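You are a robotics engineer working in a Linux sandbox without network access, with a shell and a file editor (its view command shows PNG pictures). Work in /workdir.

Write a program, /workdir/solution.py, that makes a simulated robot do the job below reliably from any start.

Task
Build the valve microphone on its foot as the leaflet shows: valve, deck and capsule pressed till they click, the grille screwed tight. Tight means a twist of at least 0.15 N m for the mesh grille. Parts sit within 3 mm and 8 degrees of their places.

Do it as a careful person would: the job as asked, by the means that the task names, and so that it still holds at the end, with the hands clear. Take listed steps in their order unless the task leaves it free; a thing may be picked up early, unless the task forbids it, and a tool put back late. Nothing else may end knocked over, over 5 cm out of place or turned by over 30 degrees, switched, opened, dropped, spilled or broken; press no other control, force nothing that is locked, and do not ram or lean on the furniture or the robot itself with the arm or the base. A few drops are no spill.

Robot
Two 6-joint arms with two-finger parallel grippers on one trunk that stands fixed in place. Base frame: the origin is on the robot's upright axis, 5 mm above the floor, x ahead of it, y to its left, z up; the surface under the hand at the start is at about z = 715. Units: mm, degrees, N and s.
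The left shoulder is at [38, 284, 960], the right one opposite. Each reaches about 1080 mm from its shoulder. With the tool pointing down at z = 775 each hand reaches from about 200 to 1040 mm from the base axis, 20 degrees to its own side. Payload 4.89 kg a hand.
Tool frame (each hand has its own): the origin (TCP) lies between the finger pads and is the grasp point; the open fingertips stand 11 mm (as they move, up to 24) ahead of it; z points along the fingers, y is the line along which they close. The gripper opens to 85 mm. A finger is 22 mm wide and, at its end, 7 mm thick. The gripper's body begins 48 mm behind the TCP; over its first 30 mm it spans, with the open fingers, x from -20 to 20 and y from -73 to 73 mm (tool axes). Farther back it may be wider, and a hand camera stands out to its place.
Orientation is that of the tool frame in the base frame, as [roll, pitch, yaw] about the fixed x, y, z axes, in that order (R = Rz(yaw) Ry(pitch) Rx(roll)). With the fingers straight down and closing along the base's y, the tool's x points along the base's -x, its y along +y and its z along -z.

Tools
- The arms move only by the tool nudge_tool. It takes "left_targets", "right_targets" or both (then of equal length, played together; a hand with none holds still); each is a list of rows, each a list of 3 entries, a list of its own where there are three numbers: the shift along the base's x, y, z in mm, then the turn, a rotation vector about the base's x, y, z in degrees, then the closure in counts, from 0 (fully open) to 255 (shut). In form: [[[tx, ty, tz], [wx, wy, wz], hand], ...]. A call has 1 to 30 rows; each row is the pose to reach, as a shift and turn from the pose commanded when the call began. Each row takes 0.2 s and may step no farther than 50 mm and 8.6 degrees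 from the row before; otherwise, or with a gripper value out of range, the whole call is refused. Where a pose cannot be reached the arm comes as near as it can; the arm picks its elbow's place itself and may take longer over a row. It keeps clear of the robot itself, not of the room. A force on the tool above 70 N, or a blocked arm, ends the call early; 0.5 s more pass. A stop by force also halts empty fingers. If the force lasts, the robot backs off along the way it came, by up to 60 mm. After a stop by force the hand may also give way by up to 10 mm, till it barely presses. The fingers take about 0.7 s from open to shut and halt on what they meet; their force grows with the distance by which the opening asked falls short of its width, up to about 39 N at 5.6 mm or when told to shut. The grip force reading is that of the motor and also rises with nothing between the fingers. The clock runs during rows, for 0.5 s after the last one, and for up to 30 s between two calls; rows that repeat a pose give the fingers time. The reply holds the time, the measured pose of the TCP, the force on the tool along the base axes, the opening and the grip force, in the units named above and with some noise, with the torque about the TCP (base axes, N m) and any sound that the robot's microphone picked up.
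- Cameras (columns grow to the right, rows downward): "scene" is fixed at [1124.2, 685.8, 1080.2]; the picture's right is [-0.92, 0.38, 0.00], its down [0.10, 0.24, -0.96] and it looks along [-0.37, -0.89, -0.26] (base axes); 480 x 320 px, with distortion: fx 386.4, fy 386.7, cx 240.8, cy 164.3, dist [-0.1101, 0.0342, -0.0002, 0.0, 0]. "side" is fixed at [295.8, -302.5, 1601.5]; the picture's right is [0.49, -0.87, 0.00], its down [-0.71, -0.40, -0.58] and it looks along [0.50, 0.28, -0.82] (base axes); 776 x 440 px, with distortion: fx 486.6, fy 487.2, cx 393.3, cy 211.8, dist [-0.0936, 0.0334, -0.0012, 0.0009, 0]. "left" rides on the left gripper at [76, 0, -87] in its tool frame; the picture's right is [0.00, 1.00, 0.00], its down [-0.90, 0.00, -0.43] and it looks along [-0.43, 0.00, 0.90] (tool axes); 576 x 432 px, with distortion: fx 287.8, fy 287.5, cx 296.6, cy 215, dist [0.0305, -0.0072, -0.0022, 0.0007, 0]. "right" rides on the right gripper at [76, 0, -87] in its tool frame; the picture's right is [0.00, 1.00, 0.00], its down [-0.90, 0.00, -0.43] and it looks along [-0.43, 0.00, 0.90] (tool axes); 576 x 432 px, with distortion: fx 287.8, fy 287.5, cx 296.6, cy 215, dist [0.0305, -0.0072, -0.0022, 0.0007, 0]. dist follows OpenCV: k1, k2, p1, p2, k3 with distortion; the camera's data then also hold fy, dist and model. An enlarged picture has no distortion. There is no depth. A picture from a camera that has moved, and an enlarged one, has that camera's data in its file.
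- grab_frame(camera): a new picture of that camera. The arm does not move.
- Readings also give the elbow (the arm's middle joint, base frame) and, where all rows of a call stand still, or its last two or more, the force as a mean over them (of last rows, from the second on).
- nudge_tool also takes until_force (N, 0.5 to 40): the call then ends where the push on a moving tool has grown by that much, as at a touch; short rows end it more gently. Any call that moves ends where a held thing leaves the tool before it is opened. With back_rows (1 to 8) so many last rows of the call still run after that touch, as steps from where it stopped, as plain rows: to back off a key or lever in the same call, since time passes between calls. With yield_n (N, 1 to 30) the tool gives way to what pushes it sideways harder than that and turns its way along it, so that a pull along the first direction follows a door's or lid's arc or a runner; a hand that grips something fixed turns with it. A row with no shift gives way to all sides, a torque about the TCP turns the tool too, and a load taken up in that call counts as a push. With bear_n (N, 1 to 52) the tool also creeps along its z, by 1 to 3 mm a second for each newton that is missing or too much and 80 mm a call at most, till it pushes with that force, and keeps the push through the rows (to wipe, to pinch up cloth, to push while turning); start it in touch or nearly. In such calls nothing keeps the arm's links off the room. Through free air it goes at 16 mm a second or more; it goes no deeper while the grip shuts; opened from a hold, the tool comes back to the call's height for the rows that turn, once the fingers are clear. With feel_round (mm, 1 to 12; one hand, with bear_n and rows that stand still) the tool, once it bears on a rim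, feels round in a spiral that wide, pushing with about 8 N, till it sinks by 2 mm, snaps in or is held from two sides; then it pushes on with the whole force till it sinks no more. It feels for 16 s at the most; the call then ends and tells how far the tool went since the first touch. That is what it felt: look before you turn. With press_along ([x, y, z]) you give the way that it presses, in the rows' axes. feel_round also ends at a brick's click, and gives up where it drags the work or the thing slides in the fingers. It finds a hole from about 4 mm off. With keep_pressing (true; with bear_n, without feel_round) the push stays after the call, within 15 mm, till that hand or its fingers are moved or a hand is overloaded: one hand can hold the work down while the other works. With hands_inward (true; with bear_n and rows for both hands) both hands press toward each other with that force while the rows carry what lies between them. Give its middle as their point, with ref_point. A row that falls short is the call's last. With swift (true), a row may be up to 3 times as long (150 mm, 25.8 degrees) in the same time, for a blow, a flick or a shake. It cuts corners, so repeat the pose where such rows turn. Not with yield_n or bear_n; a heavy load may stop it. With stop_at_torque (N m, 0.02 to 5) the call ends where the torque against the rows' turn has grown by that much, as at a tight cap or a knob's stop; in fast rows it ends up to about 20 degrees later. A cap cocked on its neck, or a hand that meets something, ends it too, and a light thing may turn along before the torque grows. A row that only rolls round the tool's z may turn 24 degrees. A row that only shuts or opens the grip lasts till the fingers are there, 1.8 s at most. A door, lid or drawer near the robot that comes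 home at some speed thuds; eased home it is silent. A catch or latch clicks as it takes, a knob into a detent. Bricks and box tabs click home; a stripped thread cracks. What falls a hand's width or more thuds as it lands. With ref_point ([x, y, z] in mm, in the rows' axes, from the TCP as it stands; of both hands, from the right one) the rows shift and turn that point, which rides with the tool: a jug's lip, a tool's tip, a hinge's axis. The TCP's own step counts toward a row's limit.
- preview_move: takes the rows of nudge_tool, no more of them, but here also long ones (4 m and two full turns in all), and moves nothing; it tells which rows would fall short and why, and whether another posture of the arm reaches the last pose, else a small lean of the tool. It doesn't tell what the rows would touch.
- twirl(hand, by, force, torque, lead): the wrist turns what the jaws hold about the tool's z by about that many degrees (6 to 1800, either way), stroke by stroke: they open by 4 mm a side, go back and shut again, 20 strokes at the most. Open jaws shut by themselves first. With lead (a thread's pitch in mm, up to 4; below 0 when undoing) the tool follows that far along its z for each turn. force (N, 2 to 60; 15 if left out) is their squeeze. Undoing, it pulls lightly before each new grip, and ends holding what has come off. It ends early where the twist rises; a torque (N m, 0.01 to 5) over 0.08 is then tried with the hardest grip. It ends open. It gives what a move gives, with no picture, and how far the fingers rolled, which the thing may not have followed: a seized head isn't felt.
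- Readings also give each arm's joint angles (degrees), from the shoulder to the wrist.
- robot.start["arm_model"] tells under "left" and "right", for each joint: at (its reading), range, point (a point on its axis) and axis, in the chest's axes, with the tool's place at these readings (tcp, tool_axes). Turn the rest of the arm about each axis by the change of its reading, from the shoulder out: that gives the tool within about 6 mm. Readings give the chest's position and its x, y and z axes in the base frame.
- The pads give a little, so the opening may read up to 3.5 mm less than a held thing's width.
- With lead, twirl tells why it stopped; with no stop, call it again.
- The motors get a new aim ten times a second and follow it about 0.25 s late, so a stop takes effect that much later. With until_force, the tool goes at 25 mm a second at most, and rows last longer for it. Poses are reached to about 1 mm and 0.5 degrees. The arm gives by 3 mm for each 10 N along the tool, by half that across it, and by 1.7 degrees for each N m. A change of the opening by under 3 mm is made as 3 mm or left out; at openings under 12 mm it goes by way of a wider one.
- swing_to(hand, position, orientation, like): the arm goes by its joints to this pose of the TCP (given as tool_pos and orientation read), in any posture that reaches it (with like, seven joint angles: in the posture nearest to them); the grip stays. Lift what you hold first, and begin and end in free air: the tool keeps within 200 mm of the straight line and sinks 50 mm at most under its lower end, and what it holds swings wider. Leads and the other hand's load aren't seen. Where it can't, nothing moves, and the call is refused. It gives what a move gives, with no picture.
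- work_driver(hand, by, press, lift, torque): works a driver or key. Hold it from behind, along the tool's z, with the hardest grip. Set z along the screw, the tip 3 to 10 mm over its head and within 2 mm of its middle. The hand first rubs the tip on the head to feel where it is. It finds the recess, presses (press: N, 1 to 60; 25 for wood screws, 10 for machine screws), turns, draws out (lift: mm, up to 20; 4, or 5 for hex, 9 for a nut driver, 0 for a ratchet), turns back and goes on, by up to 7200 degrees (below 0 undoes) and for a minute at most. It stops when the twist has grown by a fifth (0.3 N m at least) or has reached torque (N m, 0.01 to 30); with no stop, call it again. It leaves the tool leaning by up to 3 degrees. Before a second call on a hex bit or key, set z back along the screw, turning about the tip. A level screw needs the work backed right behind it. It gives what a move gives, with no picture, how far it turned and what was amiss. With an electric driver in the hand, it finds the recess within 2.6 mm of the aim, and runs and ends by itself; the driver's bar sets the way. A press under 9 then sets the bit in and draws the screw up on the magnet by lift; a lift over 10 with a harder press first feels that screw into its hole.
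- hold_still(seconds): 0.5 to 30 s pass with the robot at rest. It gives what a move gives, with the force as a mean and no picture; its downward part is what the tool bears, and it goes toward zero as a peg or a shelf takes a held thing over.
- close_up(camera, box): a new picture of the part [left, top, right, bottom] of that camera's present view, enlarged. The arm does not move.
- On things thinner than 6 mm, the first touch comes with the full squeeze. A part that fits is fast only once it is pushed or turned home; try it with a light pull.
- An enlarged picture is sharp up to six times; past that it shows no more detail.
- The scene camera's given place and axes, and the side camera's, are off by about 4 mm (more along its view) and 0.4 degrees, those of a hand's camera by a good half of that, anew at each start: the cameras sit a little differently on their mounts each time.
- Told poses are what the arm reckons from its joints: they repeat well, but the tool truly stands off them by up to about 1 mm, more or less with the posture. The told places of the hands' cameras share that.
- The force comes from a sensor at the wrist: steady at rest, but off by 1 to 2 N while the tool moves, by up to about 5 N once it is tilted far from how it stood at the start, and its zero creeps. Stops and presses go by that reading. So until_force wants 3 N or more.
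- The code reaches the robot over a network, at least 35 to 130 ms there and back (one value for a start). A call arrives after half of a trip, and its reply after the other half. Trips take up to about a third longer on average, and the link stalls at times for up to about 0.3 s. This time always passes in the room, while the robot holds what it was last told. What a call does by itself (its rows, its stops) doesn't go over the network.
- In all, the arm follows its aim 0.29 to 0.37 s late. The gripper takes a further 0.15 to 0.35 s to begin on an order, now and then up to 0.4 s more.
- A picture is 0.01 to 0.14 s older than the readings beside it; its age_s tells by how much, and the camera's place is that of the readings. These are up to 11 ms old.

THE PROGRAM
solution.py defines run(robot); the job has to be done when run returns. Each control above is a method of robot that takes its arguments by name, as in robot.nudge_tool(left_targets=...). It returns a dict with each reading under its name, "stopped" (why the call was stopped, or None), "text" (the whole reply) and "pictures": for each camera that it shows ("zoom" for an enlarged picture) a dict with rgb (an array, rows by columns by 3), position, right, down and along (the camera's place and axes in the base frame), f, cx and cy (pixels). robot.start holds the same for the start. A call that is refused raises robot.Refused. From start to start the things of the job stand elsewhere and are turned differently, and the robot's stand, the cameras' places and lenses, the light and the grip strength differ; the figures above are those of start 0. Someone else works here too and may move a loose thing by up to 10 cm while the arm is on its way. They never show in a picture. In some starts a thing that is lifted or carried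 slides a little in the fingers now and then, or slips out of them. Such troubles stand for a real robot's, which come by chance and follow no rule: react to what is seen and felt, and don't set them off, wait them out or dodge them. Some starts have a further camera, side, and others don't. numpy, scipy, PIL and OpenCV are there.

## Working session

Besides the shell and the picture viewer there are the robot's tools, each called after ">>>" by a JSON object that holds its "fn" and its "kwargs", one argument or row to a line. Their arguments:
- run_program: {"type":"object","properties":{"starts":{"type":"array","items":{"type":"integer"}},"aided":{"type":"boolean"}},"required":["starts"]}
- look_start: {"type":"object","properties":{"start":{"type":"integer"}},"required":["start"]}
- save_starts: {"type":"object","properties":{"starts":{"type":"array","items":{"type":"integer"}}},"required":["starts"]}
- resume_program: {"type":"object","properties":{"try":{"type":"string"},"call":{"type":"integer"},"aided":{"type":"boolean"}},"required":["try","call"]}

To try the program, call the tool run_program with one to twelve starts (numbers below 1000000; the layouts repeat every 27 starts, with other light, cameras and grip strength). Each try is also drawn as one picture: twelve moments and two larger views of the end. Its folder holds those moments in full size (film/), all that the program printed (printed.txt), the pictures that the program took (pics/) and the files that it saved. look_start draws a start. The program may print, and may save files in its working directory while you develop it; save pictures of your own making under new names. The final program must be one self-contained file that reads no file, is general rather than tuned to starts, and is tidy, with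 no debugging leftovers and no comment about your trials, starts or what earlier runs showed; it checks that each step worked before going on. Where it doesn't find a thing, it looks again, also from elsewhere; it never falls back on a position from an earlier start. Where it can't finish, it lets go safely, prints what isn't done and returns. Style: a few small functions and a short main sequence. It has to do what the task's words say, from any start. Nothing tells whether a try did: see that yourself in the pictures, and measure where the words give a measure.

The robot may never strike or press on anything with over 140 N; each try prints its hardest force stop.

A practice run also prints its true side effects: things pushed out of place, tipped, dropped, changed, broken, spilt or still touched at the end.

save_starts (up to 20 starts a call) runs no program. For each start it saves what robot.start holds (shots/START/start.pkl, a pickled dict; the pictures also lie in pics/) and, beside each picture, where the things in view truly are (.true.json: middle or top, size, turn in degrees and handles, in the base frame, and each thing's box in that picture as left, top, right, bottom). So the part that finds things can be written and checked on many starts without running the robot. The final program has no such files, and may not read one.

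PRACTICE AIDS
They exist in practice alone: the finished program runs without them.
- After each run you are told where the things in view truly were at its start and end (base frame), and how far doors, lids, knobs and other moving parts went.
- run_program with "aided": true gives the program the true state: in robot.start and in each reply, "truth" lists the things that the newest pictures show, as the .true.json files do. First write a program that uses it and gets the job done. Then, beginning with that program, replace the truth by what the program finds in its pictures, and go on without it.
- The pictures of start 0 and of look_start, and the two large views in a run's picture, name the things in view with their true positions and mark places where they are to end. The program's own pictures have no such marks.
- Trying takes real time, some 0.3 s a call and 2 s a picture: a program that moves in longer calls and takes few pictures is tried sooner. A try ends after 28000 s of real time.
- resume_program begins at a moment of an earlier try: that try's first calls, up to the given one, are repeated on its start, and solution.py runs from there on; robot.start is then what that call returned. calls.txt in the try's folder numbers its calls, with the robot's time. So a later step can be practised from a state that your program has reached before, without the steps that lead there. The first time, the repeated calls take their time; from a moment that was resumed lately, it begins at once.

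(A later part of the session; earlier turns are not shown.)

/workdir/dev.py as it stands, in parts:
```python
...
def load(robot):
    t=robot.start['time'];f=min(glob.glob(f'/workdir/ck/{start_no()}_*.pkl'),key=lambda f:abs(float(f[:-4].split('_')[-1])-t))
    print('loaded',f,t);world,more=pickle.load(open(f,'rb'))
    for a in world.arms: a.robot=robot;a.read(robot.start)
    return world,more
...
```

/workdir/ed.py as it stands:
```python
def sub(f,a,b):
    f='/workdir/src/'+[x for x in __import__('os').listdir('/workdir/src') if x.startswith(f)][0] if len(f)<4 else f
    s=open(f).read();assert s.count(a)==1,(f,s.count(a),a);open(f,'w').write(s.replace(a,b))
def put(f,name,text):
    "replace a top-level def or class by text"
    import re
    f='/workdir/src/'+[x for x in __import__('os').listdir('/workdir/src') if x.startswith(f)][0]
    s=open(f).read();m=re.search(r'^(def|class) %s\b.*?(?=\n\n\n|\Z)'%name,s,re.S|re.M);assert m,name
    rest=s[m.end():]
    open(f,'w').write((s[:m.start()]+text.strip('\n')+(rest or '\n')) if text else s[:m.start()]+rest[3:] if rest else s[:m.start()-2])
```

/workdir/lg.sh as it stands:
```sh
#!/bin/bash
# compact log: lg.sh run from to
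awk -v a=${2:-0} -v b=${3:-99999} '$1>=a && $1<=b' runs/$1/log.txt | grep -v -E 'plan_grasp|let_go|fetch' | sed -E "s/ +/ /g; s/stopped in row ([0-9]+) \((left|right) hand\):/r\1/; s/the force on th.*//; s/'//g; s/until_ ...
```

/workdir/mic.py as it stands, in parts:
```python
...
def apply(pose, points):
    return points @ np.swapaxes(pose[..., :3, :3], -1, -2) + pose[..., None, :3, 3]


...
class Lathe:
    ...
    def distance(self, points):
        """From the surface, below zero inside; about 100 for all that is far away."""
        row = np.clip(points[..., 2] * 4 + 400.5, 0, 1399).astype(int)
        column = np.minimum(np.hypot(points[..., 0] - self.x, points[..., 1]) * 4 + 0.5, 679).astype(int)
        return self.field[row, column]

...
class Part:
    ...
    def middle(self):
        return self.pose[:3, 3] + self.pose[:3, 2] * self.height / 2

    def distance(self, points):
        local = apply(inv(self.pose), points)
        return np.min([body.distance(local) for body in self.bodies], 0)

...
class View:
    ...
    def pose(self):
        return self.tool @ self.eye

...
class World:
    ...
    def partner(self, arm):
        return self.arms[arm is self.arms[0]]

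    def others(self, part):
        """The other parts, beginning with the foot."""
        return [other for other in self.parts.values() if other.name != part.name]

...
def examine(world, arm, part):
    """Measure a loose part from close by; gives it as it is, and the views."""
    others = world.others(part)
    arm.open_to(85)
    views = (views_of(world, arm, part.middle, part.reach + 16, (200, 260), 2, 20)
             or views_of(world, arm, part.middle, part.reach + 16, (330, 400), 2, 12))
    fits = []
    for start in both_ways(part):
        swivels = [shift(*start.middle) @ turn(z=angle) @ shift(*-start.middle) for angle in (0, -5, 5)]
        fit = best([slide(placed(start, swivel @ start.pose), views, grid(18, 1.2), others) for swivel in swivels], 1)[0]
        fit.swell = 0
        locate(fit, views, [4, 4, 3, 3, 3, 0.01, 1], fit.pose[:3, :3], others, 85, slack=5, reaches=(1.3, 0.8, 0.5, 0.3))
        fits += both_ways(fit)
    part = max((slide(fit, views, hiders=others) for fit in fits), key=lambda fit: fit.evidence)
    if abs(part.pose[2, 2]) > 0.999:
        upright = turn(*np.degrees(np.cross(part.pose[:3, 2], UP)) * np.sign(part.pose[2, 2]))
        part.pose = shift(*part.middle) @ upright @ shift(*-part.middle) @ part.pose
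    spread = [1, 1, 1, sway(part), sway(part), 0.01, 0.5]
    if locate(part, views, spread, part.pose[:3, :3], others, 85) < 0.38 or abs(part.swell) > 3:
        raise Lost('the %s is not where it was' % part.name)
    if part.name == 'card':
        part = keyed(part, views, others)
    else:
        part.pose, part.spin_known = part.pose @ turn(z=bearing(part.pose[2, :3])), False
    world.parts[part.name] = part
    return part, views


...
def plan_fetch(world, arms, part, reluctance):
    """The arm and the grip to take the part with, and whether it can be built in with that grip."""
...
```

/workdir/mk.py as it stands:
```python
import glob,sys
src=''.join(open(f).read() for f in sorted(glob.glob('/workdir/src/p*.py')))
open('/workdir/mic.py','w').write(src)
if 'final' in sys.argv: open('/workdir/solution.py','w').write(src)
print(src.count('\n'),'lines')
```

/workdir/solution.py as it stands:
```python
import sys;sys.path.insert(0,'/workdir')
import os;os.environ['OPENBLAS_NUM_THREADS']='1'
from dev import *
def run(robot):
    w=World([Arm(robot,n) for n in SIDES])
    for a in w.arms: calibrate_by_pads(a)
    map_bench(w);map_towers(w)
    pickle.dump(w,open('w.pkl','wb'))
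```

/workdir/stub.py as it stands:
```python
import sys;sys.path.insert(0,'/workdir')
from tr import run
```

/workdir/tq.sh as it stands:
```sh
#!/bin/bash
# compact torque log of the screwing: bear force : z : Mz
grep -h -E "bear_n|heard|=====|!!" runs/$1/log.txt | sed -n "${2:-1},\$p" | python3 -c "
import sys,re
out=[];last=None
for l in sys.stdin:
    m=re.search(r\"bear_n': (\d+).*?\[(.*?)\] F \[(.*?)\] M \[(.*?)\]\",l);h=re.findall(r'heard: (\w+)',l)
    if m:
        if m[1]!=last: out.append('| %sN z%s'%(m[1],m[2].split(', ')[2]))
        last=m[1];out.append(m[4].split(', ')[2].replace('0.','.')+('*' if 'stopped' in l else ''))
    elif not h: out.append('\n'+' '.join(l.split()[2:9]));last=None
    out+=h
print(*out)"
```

```bash
cd /workdir && cat src/p3_fit.py src/p6_find.py
```

```text
# ---------------------------------------------------------------- fitting shapes to pictures

class View:
    """An undistorted picture of a hand's camera."""

    def __init__(self, rgb, matrix, tool, eye):
        self.rgb, self.matrix, self.tool, self.eye = rgb, matrix, tool, eye
        self.f, self.centre, self.size = matrix[0, 0], matrix[:2, 2], np.array(rgb.shape[1::-1])

    @property
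    def pose(self):
        return self.tool @ self.eye

    def tone(self):
        return cv2.GaussianBlur(np.sqrt(self.rgb.astype('f4') + 8), (0, 0), 1.0)

    def pixels(self, seen):
        return self.centre + self.f * seen[..., :2] / seen[..., 2:]

    def shows(self, pixels, margin=3):
        return ((pixels > margin) & (pixels < self.size - 1 - margin)).all(-1)

    def trace(self, relative, edges):
        """Pixels and normals of the edges of a model with this pose relative to the camera."""
        pixels = self.pixels(apply(relative, edges[:, 0]))
        along = unit(self.pixels(apply(relative, edges[:, 0] + 0.1 * edges[:, 1])) - pixels)
        return pixels, along[:, ::-1] * (1, -1)

    def grain(self, blur):
        """How strong the edges are and which way they run, as a vector of twice their angle."""
        dx, dy = cv2.Sobel(self.tone, -1, 1, 0) / 8, cv2.Sobel(self.tone, -1, 0, 1) / 8
        xx, yy, xy = dot(dx, dx), dot(dy, dy), dot(dx, dy)
        return cv2.GaussianBlur(np.dstack([xx - yy, 2 * xy]) / (xx + yy + 0.15 ** 2)[..., None], (0, 0), blur)

    def sketch(self):
        """The grain, blurred so that an edge counts from a millimetre or two away."""
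        return self.grain(max(1.3, self.f / 400))

    def match(self, pose, edges, moves):
        """How well edges with this pose lie on those of the picture, after each of the moves."""
        relative = inv(self.pose) @ pose
        nu, nv = self.trace(relative, edges)[1].T
        seen = apply(relative, edges[:, 0]).astype('f4') + (moves @ self.pose[:3, :3]).astype('f4')[:, None]
        pixels = np.float32(self.f) / np.maximum(seen[..., 2:], 1) * seen[..., :2] + self.centre.astype('f4')
        grain = cv2.remap(self.sketch, pixels, None, cv2.INTER_NEAREST)
        return grain.reshape(len(moves), -1) @ np.c_[nu * nu - nv * nv, 2 * nu * nv].astype('f4').ravel()

    def best_shift(self, pixels, normals, reach):
        """The shift of at most reach pixels that lays a traced outline best on the picture's edges."""
        reach, shown = int(reach), self.shows(pixels)
        (u, v), (nu, nv) = np.round(pixels[shown]).astype(int).T, normals[shown].T
        stencil = np.zeros((*self.rgb.shape[:2], 2), 'f4')
        np.add.at(stencil, (v, u), np.c_[nu * nu - nv * nv, 2 * nu * nv])
        grain = cv2.copyMakeBorder(self.grain(2), reach, reach, reach, reach, cv2.BORDER_CONSTANT)
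        return np.array(cv2.minMaxLoc(cv2.matchTemplate(grain, stencil, cv2.TM_CCORR))[3]) - reach

    def snap(self, pixels, normals, reach):
        """For each point, the distance along its normal to the likeliest edge, and that edge's strength."""
        t = np.arange(-int(2.5 * reach) - 3, int(2.5 * reach) + 4.0)
        lines = pixels[:, None] + normals[:, None] * t[:, None]
        tone = sum(cv2.remap(self.tone, (lines + k * normals[:, None, ::-1] * (1, -1)).astype('f4'), None,
                             cv2.INTER_LINEAR, borderMode=cv2.BORDER_REPLICATE) for k in (-1.5, 0, 1.5))
        slope = norm(tone[:, 2:] - tone[:, :-2], axis=2) / 6
        before, peak, after, t = slope[:, :-2], slope[:, 1:-1], slope[:, 2:], t[2:-2]
        strength = (peak >= before) * (peak > after) * peak ** 2 / (peak ** 2 + 0.25 ** 2)
        best = np.arange(len(pixels)), (strength * np.exp(-0.5 * (t / reach) ** 2)).argmax(1)
        exact = 0.5 * (before - after)[best] / np.minimum((before - 2 * peak + after)[best], -1e-6)
        return t[best[1]] + np.clip(exact, -1, 1), strength[best] * self.shows(pixels)


def solve(errors, x, weights, spread, tolerance):
    """A few robust Gauss-Newton steps that make errors(x) small; spread is what x may plausibly be."""
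    for _ in range(3):
        error = errors(x)
        slopes = np.array([(errors(x + d) - error) / 1e-3 for d in np.eye(len(x)) * 1e-3])
        weighted = slopes * weights / (1 + (error / tolerance) ** 2)
        x = x - np.linalg.solve(weighted @ slopes.T + np.diag(spread ** -2.0), weighted @ error + x / spread ** 2)
    return x


def align(sights, place, spread, slack=0, reaches=(0.8, 0.5, 0.3, 0.2)):
    """Find the parameters x that lay the models' edges on those of the pictures.

    sights lists (view, edges) and place(x) each model's pose relative to that camera. The models may
    be up to slack mm off at first. Gives x, and for each sight the share of its edges that are found.
    """
    spread = np.array(spread, float)
    x = np.zeros(len(spread))
    for reach in ([slack] if slack else []) + list(reaches):
        marks, weights, found = [], [], []
        for (view, edges), relative in zip(sights, place(x)):
            pixels, normals = view.trace(relative, edges)
            per_mm = view.f / np.median(apply(relative, edges[:, 0])[:, 2])
            if reach is slack:
                offset, strength = normals @ view.best_shift(pixels, normals, slack * per_mm), view.shows(pixels)
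            else:
                offset, strength = view.snap(pixels, normals, max(reach * per_mm, 1.3))
            marks.append((pixels + normals * offset[:, None], normals))
            weights.append(strength * min(1, 100 / len(edges)) * (0.1 if reach is slack else 3))
            found.append((strength * (abs(offset) < max(0.25 * per_mm, 1.2))).sum() / max(view.shows(pixels).sum(), 1))

        def errors(x):
            return np.concatenate([dot(view.pixels(apply(relative, edges[:, 0])) - mark, normals) for
                                   (view, edges), relative, (mark, normals) in zip(sights, place(x), marks)])
        x = solve(errors, x, np.concatenate(weights), spread, 50 if reach is slack else 0.6 + 2 * reach)
    return x, np.array(found)


def grown(percent):
    return np.diag([1 + percent / 100] * 3 + [1])


def behind(eye, points, centres, radii):
    """Which points the balls hide from eye."""
    along = unit(points - eye) @ (centres - eye).T
    nearest = np.clip(along, 0, norm(points - eye, axis=1)[:, None])
    return (dot(centres - eye, centres - eye) - 2 * nearest * along + nearest ** 2 < radii ** 2).any(1)


def visible_edges(part, view, hiders=(), width=None, most=999):
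    """The part's edges that neither the hiders nor the view's own fingers, at this opening, hide."""
    eye = view.pose[:3, 3]
    edges = part.edges(apply(inv(part.pose), eye[None])[0], most)
    points = apply(part.pose, edges[:, 0])
    shown = view.shows(view.pixels(apply(inv(view.pose), points)), -20)
    for other in hiders:
        if other.name != part.name and behind(eye, part.middle[None], other.middle[None], other.reach + part.reach):
            shown &= ~other.hides(apply(inv(other.pose), points), apply(inv(other.pose), eye[None])[0])
    if width is not None:
        balls = hand_balls(round(width))[:-9]
        shown &= ~behind(eye, points, apply(view.tool, balls[:, :3]), balls[:, 3])
    return edges[shown]


def locate(part, views, spread, axes=np.eye(3), hiders=(), width=None, **search):
    """Correct the part's pose from the views; spread tells how far it may shift along and turn about the axes.

    Gives the share of its edges that the pictures bear out.
    """
    pivot, start = frame(part.middle, axes), part.pose
    sights = [(view, visible_edges(part, view, hiders, width)) for view in views]
    sights = [sight for sight in sights if len(sight[1]) > 10]
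    if not sights:
        return 0
    cameras, rest = np.array([inv(view.pose) @ pivot for view, _ in sights]), inv(pivot) @ start
    x, found = align(sights, lambda x: cameras @ (step(x) @ grown(part.swell + x[6]) @ rest), spread, **search)
    part.pose, part.swell = pivot @ step(x) @ rest, part.swell + x[6]
    return found.mean()


def calibrate_by_pads(arm):
    """Find how the hand's camera truly sits, from the open fingers' pads."""
    arm.open_to(85)
    arm.pad_sights = [(arm.look(apply(arm.pose, np.array([[0, 46 * side, -8]]))[0], 27), pad_edges(side))
                      for side in (1, -1)]
    fits = []
    for eye in (arm.told_eye @ shift(z=depth) for depth in range(-9, 10, 3)):
        x, found = align(arm.pad_sights, lambda x: [inv(eye @ step(x))] * 2, [2, 2, 2, 0.25, 0.25, 0.25], 8)
        fits.append((found.mean(), eye @ step(x)))
    arm.eye = max(fits, key=lambda fit: fit[0])[1]


def calibrate_on_foot(arm, foot, views):
    """Fit the camera's mount, the foot's pose and the parts' size to views from several sides."""
    sights = [(view, visible_edges(foot, view, width=85)) for view in views] + arm.pad_sights
    tools = np.array([inv(view.tool) @ foot.pose for view in views])

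    def place(x):
        eye = inv(arm.eye @ step(x[:6]))
        return [*(eye @ tools @ step(x[6:12]) @ grown(x[12])), eye, eye]
    x, found = align(sights, place, [1, 1, 1, 0.3, 0.3, 0.3, 3, 3, 3, 0.1, 0.1, 3, 2], reaches=(1.5, 1, 0.6, 0.4, 0.3, 0.3))
    arm.eye = arm.eye @ step(x[:6])
    for view in views:
        view.eye = arm.eye
    return Part('foot', foot.size * (1 + x[12] / 100), foot.pose @ step(x[6:12])), found.mean()


# ---------------------------------------------------------------- finding things

UPRIGHT = [turn()]
LEANING = [turn(z=angle) @ turn(y=tilt) for tilt in (15, 30, 162) for angle in range(0, 360, 45)]
TOPPLED = [turn(y=180)] + [turn(z=angle) @ turn(y=90) for angle in range(0, 360, 24)]

# Hue, how far it may be off, and the least and the most saturation.
COLOURS = {'can': (18, 18, 0.4, 1), 'card': (120, 45, 0.2, 1), 'capsule': (220, 25, 0.4, 1), 'deck': (42, 17, 0.25, 1),
           'ring': (0, 16, 0.45, 1), 'foam': (22, 18, 0.55, 1), 'tube': (35, 25, 0.1, 0.6), 'grille': (25, 35, 0, 0.7),
           'valve': (0, 180, 0, 0.4), 'holder': (0, 180, 0, 0.4)}


def grid(half, spacing):
    """Level shifts in a square."""
    steps = np.arange(-half, half + 1e-6, spacing)
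    return np.stack(np.meshgrid(steps, steps, [0]), -1).reshape(-1, 3)


def placed(part, pose):
    part = copy.copy(part)
    part.pose = pose
    return part


def slide(part, views, moves=np.zeros((1, 3)), hiders=()):
    """The part after the move with which it matches the views best.

    Its score tells how well its edges match on average, its evidence how many of them match.
    """
    total, count = np.zeros(len(moves)), 0
    for view in views:
        if view.shows(view.pixels(apply(inv(view.pose), part.middle[None])))[0]:
            edges = visible_edges(part, view, hiders, most=170 if len(moves) > 20 else 999)
            if len(edges) > 10:
                total, count = total + view.match(part.pose, edges, moves), count + len(edges)
    part = placed(part, shift(*moves[total.argmax()]) @ part.pose)
    part.score, part.evidence = total.max() / (count + 80), total.max() - 0.25 * count
    return part


def best(parts, count):
    return sorted(parts, key=lambda part: -part.score)[:count]


def spun(part, views, hiders=(), stride=6):
    """A part with two rods or holes, turned about its axis to match the views."""
    return max((slide(placed(part, part.pose @ turn(z=angle)), views, grid(1.5, 1.5), hiders)
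                for angle in range(0, 180, stride)), key=lambda fit: fit.evidence)


def likely_feet(views, places):
    """Fits of the foot, of any size, near these places, the likeliest first."""
    moves, feet = np.vstack([grid(40, 3.2) + UP * z for z in (-5, 3)]), []
    for foot in best([slide(placed(foot, frame(place)), views, moves)
                      for foot in [Part('foot', size) for size in (0.94, 1, 1.06)] for place in places], 12):
        foot = spun(foot, views)
        locate(foot, views, [5, 5, 8, 0.1, 0.1, 8, 4], width=85, reaches=(4, 3, 2, 1.4, 1, 0.7))
        pose = foot.pose @ shift(z=-foot.swell * foot.height / 200)
        feet.append(slide(Part('foot', foot.size * (1 + foot.swell / 100), pose), views))
    return best([foot for foot in feet
                 if not any(norm(foot.middle - rival.middle) < 10 and rival.score > foot.score for rival in feet)], 6)


def find_board(foot, views):
    """The pose of the middle of the board under the foot, and half its length and width."""
    distances = np.arange(70, 330)
    rim = np.array([((x, y, 0), (0, 1, 0)) for x in (-6, 0) for y in range(-80, 81, 5)], float)
    lines = np.array([sum(view.match(pose @ shift(150), rim, np.outer(distances - 150, pose[:3, 0])) for view in views)
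                      for pose in (foot.pose @ turn(z=angle) for angle in range(360))]).reshape(4, 90, -1)
    angle = lines.max(2).sum(0).argmax()
    ahead, back = distances[lines[:, angle].argmax(1)].reshape(2, 2)
    half = (ahead + back) / 2
    return foot.pose @ turn(z=angle) @ shift(*(ahead - back) / 2) @ turn(z=90 * half.argmax()), np.sort(half)[::-1]


def hue_share(part, views):
    """How much of the part's surface shows the colour that it should have."""
    hue, tolerance, least, most = COLOURS[part.name]
    samples = []
    for view in views:
        pixels = view.pixels(apply(inv(view.pose) @ part.pose, part.rim * (0.9, 0.9, 0.96) + UP * 0.02 * part.height))
        u, v = pixels[view.shows(pixels)].astype(int).T
        samples += list(view.rgb[v, u])
    h, s, _ = cv2.cvtColor(np.float32([samples + [(0, 0, 0)]]) / 255, cv2.COLOR_RGB2HSV)[0].T
    return np.mean((abs((h - hue + 180) % 360 - 180) <= tolerance) & (s >= least) & (s <= most))


def guesses(world, part, views, places, postures, moves):
    """For each place and posture, the best match of the part as it would rest nearby."""
    foot, others = world.foot, world.others(part)
    for place in places:
        spots = place + moves
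        spots[:, 2] = world.level(spots) + 14 * (norm((spots - foot.middle)[:, :2], axis=1) < foot.radius)
        for other in others:
            spots = spots[norm((spots - other.middle)[:, :2], axis=1) > (25 if other is foot else other.radius + 5)]
        for posture in postures if len(spots) else ():
            pose = frame(axes=world.board[0][:3, :3]) @ posture @ shift(z=-part.height / 2)
            pose = shift(*place[:2], world.table - apply(pose, part.rim)[:, 2].min()) @ pose
            yield slide(placed(part, pose), views, spots - (*place[:2], world.table), others if len(places) < 5 else ())


def likeliest(world, part, views, places, postures):
    """Seek the part in these postures round the places, then in all postures where it seems to be."""
    rough = best(guesses(world, part, views, places, postures, grid(49, 2.8)), 3)
    near = [guess.middle for guess in rough if guess.score > 0.8 * rough[0].score] or places[:1]
    postures = UPRIGHT + LEANING + TOPPLED + [turn(z=12) @ posture for posture in TOPPLED[1:]]
    fits = best(guesses(world, part, views, near, postures, grid(16, 2)), 8)
    if part.name == world.to_do[0]:
        fits.append(slide(placed(part, seats(world, part)[0]), views, np.outer(np.arange(0, 100, 1.5), UP), [world.foot]))
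    for fit in fits:
        locate(fit, views, [4, 4, 3, 8, 8, 0.01, 0.3], fit.pose[:3, :3], world.others(part), reaches=(2, 1.3, 0.8, 0.5))
    fits = [slide(fit, views, hiders=world.others(part)) for fit in fits]
    for fit in fits:
        fit.score += 0.3 * min(hue_share(fit, views), 0.4)
    return max(fits, key=lambda fit: (fit.score > best(fits, 1)[0].score - 0.04, fit.evidence))


def recognise(world, names, views, places):
    """Seek these parts round the places, and enter those that are found."""
    for postures, enough in ((UPRIGHT, 0.55), (UPRIGHT + LEANING[8:16:2] + TOPPLED, 0.45)):
        def seek(name):
            return likeliest(world, Part(name, world.size), views, places, postures)
        fits = [seek(name) for name in names if name not in world.parts]
        while fits and best(fits, 1)[0].score > enough:
            fit, *fits = best(fits, len(fits))
            if any(norm((fit.middle - other.middle)[:2]) < other.radius for other in world.others(fit)[1:]):
                fits.append(seek(fit.name))
            else:
                world.parts[fit.name] = fit
```

View /workdir/v/top067.png

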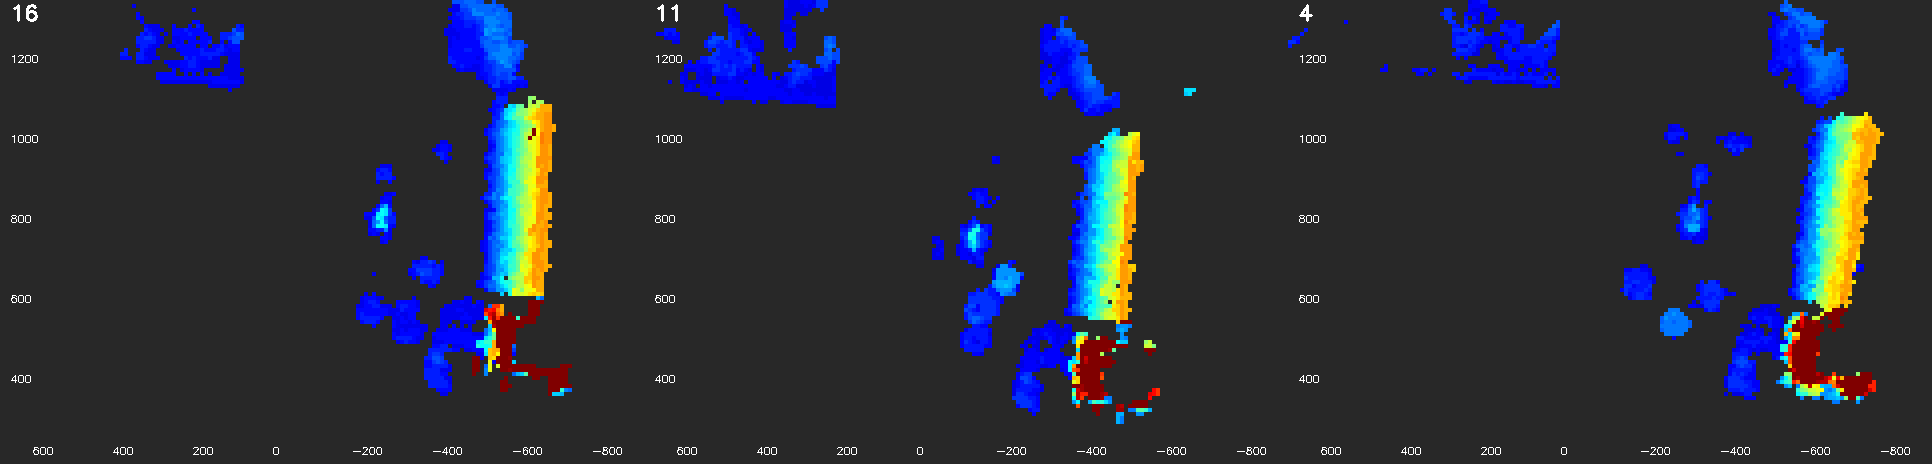

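View /workdir/runs/067_start11/film.png

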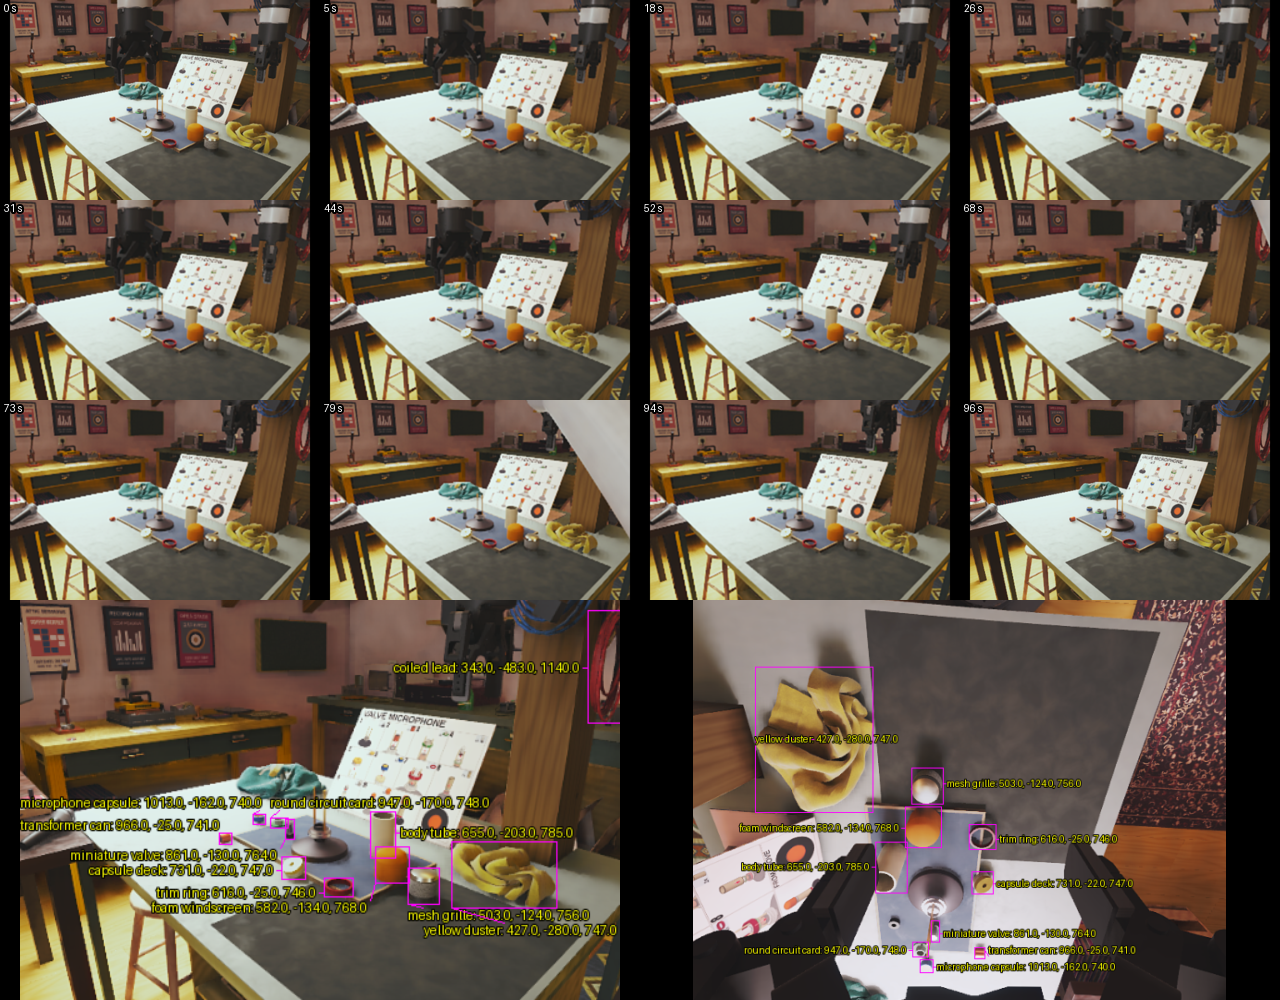

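```bash
cd /workdir && tail -22 runs/067_start11/calls.txt | cut -c1-200; cat runs/067_start11/printed.txt; cat e5.py | head -60
```

```text
66 70.8 s nudge_tool
67 70.9 s close_up
68 72.0 s nudge_tool
69 72.1 s close_up
70 73.3 s nudge_tool
71 73.4 s close_up
72 75.0 s nudge_tool
73 77.8 s nudge_tool
74 78.1 s close_up
75 79.2 s nudge_tool
76 79.3 s close_up
77 80.5 s nudge_tool
78 80.6 s close_up
79 82.2 s nudge_tool
80 89.0 s nudge_tool
81 91.9 s nudge_tool
82 92.1 s close_up
83 93.0 s nudge_tool
84 93.1 s close_up
85 94.1 s nudge_tool
86 94.2 s close_up
87 95.6 s nudge_tool
from ed import *
put('p7','map_bench','''
def map_bench(world):
    """Look round with the wrists alone, before the arms are moved through unknown space."""
    for arm in world.arms:
        home = arm.joints
        looks = [(*home[:3], home[1] + home[2] + raised, 90 + inward, -rolled)
                 for raised, inward, rolled in ((0, 0, 0), (22, 10, 20), (45, 42, 35))]
        for _ in visit(world, arm, chain(arm.side, np.array(looks))[0]):
            scan(world, arm)
        travel(world, arm, chain(arm.side, home)[0])
    redraw(world)


def map_towers(world):
    """Let the arm with more room look at what towers over the bench, before and after the other arm draws back."""
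    towers = world.clutter.towers
    gaps = np.array([norm(towers - chain(arm.side, arm.joints)[1][2][1][:2], axis=1) for arm in world.arms])
    arm, tower = world.arms[gaps.min(1).argmax()], np.r_[towers[gaps.min(0).argmin()], 1200]
    for count in (2, 3):
        for _ in visit(world, arm, viewpoints(world, arm, tower, (480, 560, 640), count, (70, 85), (0,), 90)):
            scan(world, arm, 65)
        redraw(world)
        park(world, world.partner(arm), tower)
''')
sub('p7','''    map_bench(world)
''','''    map_bench(world)
    if len(world.clutter.towers):
        map_towers(world)
''')
put('p8','grips','''
def grips(part):
    """The ways to hold the part, each at bearing zero, the best first; the last of them are by its two ends."""
    options = []
    for (radius, low, top, extra), (*tilt, cost) in itertools.product(HOLDS[part.name], TILTS):
        width = 2 * radius * part.size
        pose = (end_for_end(part) if top else turn()) @ pads_at(low * part.size, width, *tilt)
        options.append(Grip(pose, width, cost + extra, (part.name, len(options))))
    for way in (90, -90) if part.height + OPENING < 85 else ():
        pose = shift(z=part.height / 2) @ turn(x=way) @ shift(z=0.65 * part.radius - fingertip(part.height))
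        options.append(Grip(pose, part.height, 50, (part.name, len(options))))
    return sorted(options, key=lambda grip: grip.cost)
''')
sub('p9','''    part, pads_level = arm.part, turn(z=90 - bearing(arm.held[1, :3]))
''','''    part, pads_level = arm.part, turn(z=-bearing(arm.held[2 if abs(arm.held[2, 2]) < 0.7 else 0, :3]))
''')
put('p9','fetch','''
def fetch(world, name, may_clear=True):
    """End with the part in the building hand, held so that it can be built in; turn or pass it over if need be."""
    for reluctance in (25, 30, 40, 60, 120, 240):
        armless = copy.copy(world)
        armless.arms = []
        arm, _, _ = plan_fetch(armless, [world.builder, world.partner(world.builder)], world.parts[name], reluctance)
        if not arm:
            if may_clear and make_room(world, world.parts[name]):
                continue
            break
        park(world, world.partner(arm), world.parts[name].middle)
        part, views = examine(world, arm, world.parts[name])
        _, grip, final = plan_fetch(world, [arm], part, reluctance)
```

```bash
cd /workdir && python3 - <<'E'
from ed import *
sub('p9','abs(part.swell) > 3:','abs(part.swell) > 4.5:')
E
python3 mk.py; ls runs/066_start14/*.pkl; cat > t27.py <<'E'
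from dev import *
import time
w=pickle.load(open('runs/066_start14/w239.pkl','rb'))
print({k:(p.middle.round().tolist(),round(p.pose[2,2],2)) for k,p in w.parts.items()},w.builder.name)
part=w.parts['can']
armless=copy.copy(w);armless.arms=[]
for rel in (25,30):
    t=time.time();arm,grip,final=plan_fetch(armless,[w.builder,w.partner(w.builder)],part,rel);print(arm and arm.name,grip and (grip.cost,grip.kind,grip.width,(part.pose@grip.pose).round(2)),final,time.time()-t)
print(sorted((round(part.distance(apply(o.pose,o.rim)).min()),o.name) for o in w.others(part)))
E
python3 t27.py
```

```text
1728 lines
runs/066_start14/w139.pkl
runs/066_start14/w158.pkl
runs/066_start14/w239.pkl
runs/066_start14/w330.pkl
runs/066_start14/w408.pkl
{'foot': ([771.0, -176.0, 806.0], np.float64(1.0)), 'ring': ([518.0, -225.0, 731.0], np.float64(-1.0)), 'foam': ([576.0, -80.0, 760.0], np.float64(0.95)), 'tube': ([639.0, -278.0, 780.0], np.float64(1.0)), 'card': ([983.0, -56.0, 732.0], np.float64(1.0)), 'deck': ([860.0, -27.0, 735.0], np.float64(1.0)), 'capsule': ([949.0, -298.0, 748.0], np.float64(1.0)), 'holder': ([865.0, -283.0, 743.0], np.float64(1.0)), 'valve': ([869.0, -180.0, 760.0], np.float64(1.0)), 'grille': ([633.0, -173.0, 764.0], np.float64(1.0)), 'can': ([833.0, -44.0, 736.0], np.float64(-0.02))} left
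None None False 1.0476834774017334
None None False 1.0497767925262451
[(0, 'deck'), (76, 'foot'), (116, 'card'), (116, 'valve'), (159, 'tube'), (163, 'grille'), (172, 'ring'), (188, 'foam'), (214, 'holder'), (243, 'capsule')]
```

```bash
cd /workdir && cp stub.py solution.py && ls STOP CK 2>&1; grep CHECKPOINT runs/066_start14/log.txt; W=150 ./lg.sh 066_start14 125 175
```

```text
ls: cannot access 'STOP': No such file or directory
CK
 125  160.9  CHECKPOINT can MB 582 real 211
 125 160.9 CHECKPOINT can MB 582 real 211
 125 160.9 ===== can
 126 166.1 examine right can
 132 181.5 fit#4 examine can 2 0.58 [-1.66 -0.95 0.21] [-0.15 -0.36 -0.] sw -1.86
 132 181.5 fit#6 examine can 2 0.62 [1.57 -0.94 -0.17] [0.04 -0.21 0.] sw -1.89
 132 181.5 fit#8 examine can 2 0.60 [-0.13 -0.02 0.05] [-0.1 -0.19 0.] sw -1.92
 132 181.5 pick right can grip(tilt -75 cost 40) 0.00
 135 189.7 fit#9 pick can 1 0.73 [-0.04 -0.14 0.7] [-0.14 0.19 -0.] sw -1.53
 135 189.7 fit#11 pick can 3 0.54 [-0.81 -0.18 -0.05] [-0.23 0.29 -0.] sw -1.12
 139 198.5 set_down right
 142 205.8 > r {uf: 3} [782.6,-41.0,756.6] F [0.3,-0.2,-0.6] M [0.02,0.03,-0.01] w 21.1 r9 the force on t
 145 213.5 examine left can
 151 228.2 fit#13 examine can 2 0.62 [0.19 -0.04 -0.01] [-0.95 0.5 0.] sw -2.33
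 151 228.2 fit#15 examine can 2 0.69 [-0.31 0. 0.04] [1.01 0.11 0.] sw -2.58
 151 228.2 fit#17 examine can 2 0.70 [-0.16 0.05 0.02] [0.09 -0.38 -0.] sw -2.64
 151 228.2 pick left can grip(tilt 119 cost 40) 0.00
 154 236.7 fit#18 pick can 1 0.77 [0.18 -0.21 -1.53] [0.48 -0.37 -0.] sw -1.41
 154 236.7 fit#20 pick can 3 0.59 [-0.83 -0.19 -0.01] [0.45 -0.48 -0.] sw -0.73
 158 245.4 > l {uf: 6} [780.4,-42.4,800.2] F [0.8,0.4,-0.9] M [-0.09,0.08,-0.06] w 0.0 r9 the held thing left the tool; the commanded pose is now the 
 158 245.4 !! Lost the can slipped out of the fingers
 158 245.4 empty_hands
 164 254.4 find_parts
```

>>> {"fn": "resume_program", "kwargs": {
  "try": "066_start14",
  "call": 125
}}

```text
start 14: the program ran to its end; ended at 1493 s after 762 calls; force stops 0; side effects: none; picture: runs/068_start14/film.png
truly, at the start (base frame, mm): transformer can middle [997.0, -200.0, 736.0], turned -92.0 degrees; round circuit card middle [984.0, -56.0, 732.0], turned 87.0 degrees; trim ring middle [519.0, -225.0, 730.0], turned -39.0 degrees; body tube middle [639.0, -278.0, 780.0], turned -143.0 degrees; foam windscreen middle [576.0, -80.0, 759.0], turned -35.0 degrees; miniature valve middle [869.0, -180.0, 760.0], turned 178.0 degrees; capsule deck middle [860.0, -27.0, 734.0], turned 24.0 degrees; microphone capsule middle [950.0, -299.0, 747.0], turned 99.0 degrees; mesh grille middle [633.0, -173.0, 763.0], turned 163.0 degrees; yellow duster middle [444.0, -346.0, 743.0], its own corners [[350.0, -343.0, 726.0], [455.0, -332.0, 726.0], [537.0, -416.0, 726.0], [360.0, -408.0, 726.0]], 30% lying open; coiled lead middle [367.0, -552.0, 1135.0], turned -92.0 degrees
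truly, at the end (base frame, mm): transformer can middle [771.0, -174.0, 799.0], turned 71.0 degrees; round circuit card middle [770.0, -174.0, 818.0], turned 0.0 degrees; trim ring middle [770.0, -174.0, 787.0], turned -37.0 degrees; body tube middle [770.0, -174.0, 835.0], turned -165.0 degrees; foam windscreen middle [771.0, -174.0, 918.0], turned -142.0 degrees; miniature valve middle [770.0, -174.0, 836.0], turned -106.0 degrees; capsule deck middle [770.0, -174.0, 876.0], turned -1.0 degrees; microphone capsule middle [770.0, -174.0, 888.0], turned 152.0 degrees; mesh grille middle [770.0, -174.0, 903.0], turned -52.0 degrees; coiled lead middle [367.0, -552.0, 1135.0], turned -92.0 degrees; yellow duster middle [444.0, -346.0, 743.0], its own corners [[350.0, -343.0, 726.0], [455.0, -332.0, 726.0], [537.0, -416.0, 726.0], [360.0, -408.0, 726.0]], 30% lying open
Mishap: the can slipped out of the fingers
Mishap: the card slipped out of the fingers
Mishap: the tube slipped out of the fingers
built 9 t 1493.3 real 1699 gril@739 foam@856 MB 791
```

```bash
cd /workdir && grep -v -E "fit#|let_go| > " runs/068_start14/log.txt | sed -E 's/ +/ /g' | cut -c1-90 | paste -sd'|' | fold -w 3000; ./tq.sh 068_start14 | grep -A1 grille | cut -c1-1200
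```

```text
 126 162.3 CHECKPOINT can MB 268 real 114| 126 162.3 ===== can| 126 162.3 fetch can| 127 167.3 examine right can| 133 182.8 pick right can grip(tilt -75 cost 40) 0.00| 140 200.7 set_down right| 146 215.5 examine left can| 152 230.4 pick left can grip(tilt 104 cost 41) 0.00| 159 248.0 !! Lost the can slipped out of the fingers| 159 248.0 empty_hands| 165 256.9 find_parts| 241 308.3 = 1.00| 241 308.3 ===== can| 241 308.3 fetch can| 241 308.3 examine left can| 246 348.6 pick left can grip(tilt -45 cost 31) 1.00| 254 366.6 insert left| 254 366.6 lower left| 270 425.4 seek_foot left| 283 454.1 lower left| 295 476.9 check_seat left can 2.50| 301 487.3 check_seat left can 2.50| 303 488.7 CHECKPOINT card MB 708 real 501| 303 488.7 ===== card| 303 488.7 fetch card| 303 488.7 examine left card| 308 500.2 pick left card grip(tilt -45 cost 34) 1.00| 317 520.5 insert left| 317 520.5 lower left| 334 572.7 seek_foot left| 339 583.7 !! Lost the card slipped out of the fingers| 339 583.7 empty_hands| 343 589.5 find_parts| 418 643.5 = 1.00| 418 643.5 ===== card| 418 643.5 fetch card| 418 643.5 examine left card| 424 676.2 pick left card grip(tilt 15 cost 11) 1.00| 432 691.1 insert left| 432 691.1 lower left| 445 715.3 check_seat left card 2.50| 446 715.3 check_seat left card 2.50| 448 716.6 CHECKPOINT valve MB 791 real 793| 448 716.6 ===== valve| 448 716.6 fetch valve| 448 716.6 examine left valve| 454 730.8 pick left valve grip(tilt 36 cost 17) 1.00| 462 745.0 insert left| 462 745.0 lower left| 473 759.6 check_seat left valve 9.80| 474 759.6 press left valve| 481 777.4 check_seat left valve 2.50| 483 778.6 CHECKPOINT deck MB 791 real 863| 483 778.6 ===== deck| 483 778.6 fetch deck| 483 778.6 examine left deck| 490 797.4 pick left deck grip(tilt 15 cost 11) 1.00| 498 813.7 show_underside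 left| 502 824.4 insert left| 502 824.4 lower left| 513 835.5 check_seat left deck 5.00| 514 835.5 press left deck| 525 861.3 check_seat left deck 2.50| 527 862.5 CHECKPOINT capsule MB 791 real 967| 527 862.5 ===== capsule| 527 862.5 fetch capsule| 528 866.5 examine right capsule| 534 881.3 pick right capsule grip(tilt 22 cost 13) 0.00| 541 896.1 set_down right| 547 911.7 examine left capsule| 553 926.4 pick left capsule grip(tilt 15 cost 10) 1.00| 561 942.1 insert left| 561 942.1 lower left| 572 953.1 check_seat left capsule 5.00| 573 953.1 press left capsule| 582 973.3 check_seat left capsule 2.50| 584 974.5 CHECKPOINT ring MB 791 real 1081| 584 974.5 ===== ring| 584 974.5 fetch ring| 584 974.5 examine left ring| 589 985.0 pick left ring grip(tilt 42 cost 30) 1.00| 597 1004.4 insert left| 597 1004.4 lower left| 609 1024.8 check_seat left ring 2.50| 610 1024.8 check_seat left ring 2.50| 612 1026.2 CHECKPOINT tube MB 791 real 1134| 612 1026.2 ===== tube| 612 1026.2 fetch tube| 612 1026.2 examine left tube| 617 1038.7 pick left tube grip(tilt -164 cost 12) 1.00| 625 1054.0 insert left| 625 1054.0 lower left| 626 1055.8 !! Lost the tube slipped out of the fingers| 626 1055.8 empty_ha
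nds| 632 1064.7 find_parts| 709 1130.0 = 1.00| 709 1130.0 ===== tube| 709 1130.0 fetch tube| 709 1130.0 examine left tube| 716 1161.0 pick left tube grip(tilt 15 cost 13) 1.00| 724 1177.3 insert left| 724 1177.3 lower left| 736 1196.5 check_seat left tube 2.50| 737 1196.5 check_seat left tube 2.50| 739 1197.9 CHECKPOINT grille MB 791 real 1305| 739 1197.9 ===== grille| 739 1197.9 fetch grille| 739 1197.9 examine left grille| 744 1206.5 pick left grille grip(tilt 15 cost 9) 1.00| 752 1224.1 insert left| 752 1224.1 lower left| 767 1257.1 check_seat left grille 9.00| 768 1257.1 screw left grille| 854 1447.1 check_seat left grille 2.50| 856 1448.3 CHECKPOINT foam MB 791 real 1654| 856 1448.3 ===== foam| 856 1448.3 fetch foam| 856 1448.3 examine left foam| 861 1457.8 pick left foam grip(tilt 15 cost 11) 1.00| 869 1471.2 insert left| 869 1471.2 lower left| 880 1484.4 check_seat left foam 37.50| 881 1484.4 check_seat left foam 2.50| 882 1484.4 empty_hands
===== grille | 9N z918.9 -.03 pop snap | 7N z935.5 -.03 .0 pop snap -.03 -.02 -.03 .0 -.02 -.03 -.04 pop snap -.02 -.06 -.05 -.02 -.2* | 16N z935.5 .05 .07 .09 .06 .08 .07 .2 .85 
===== foam
```

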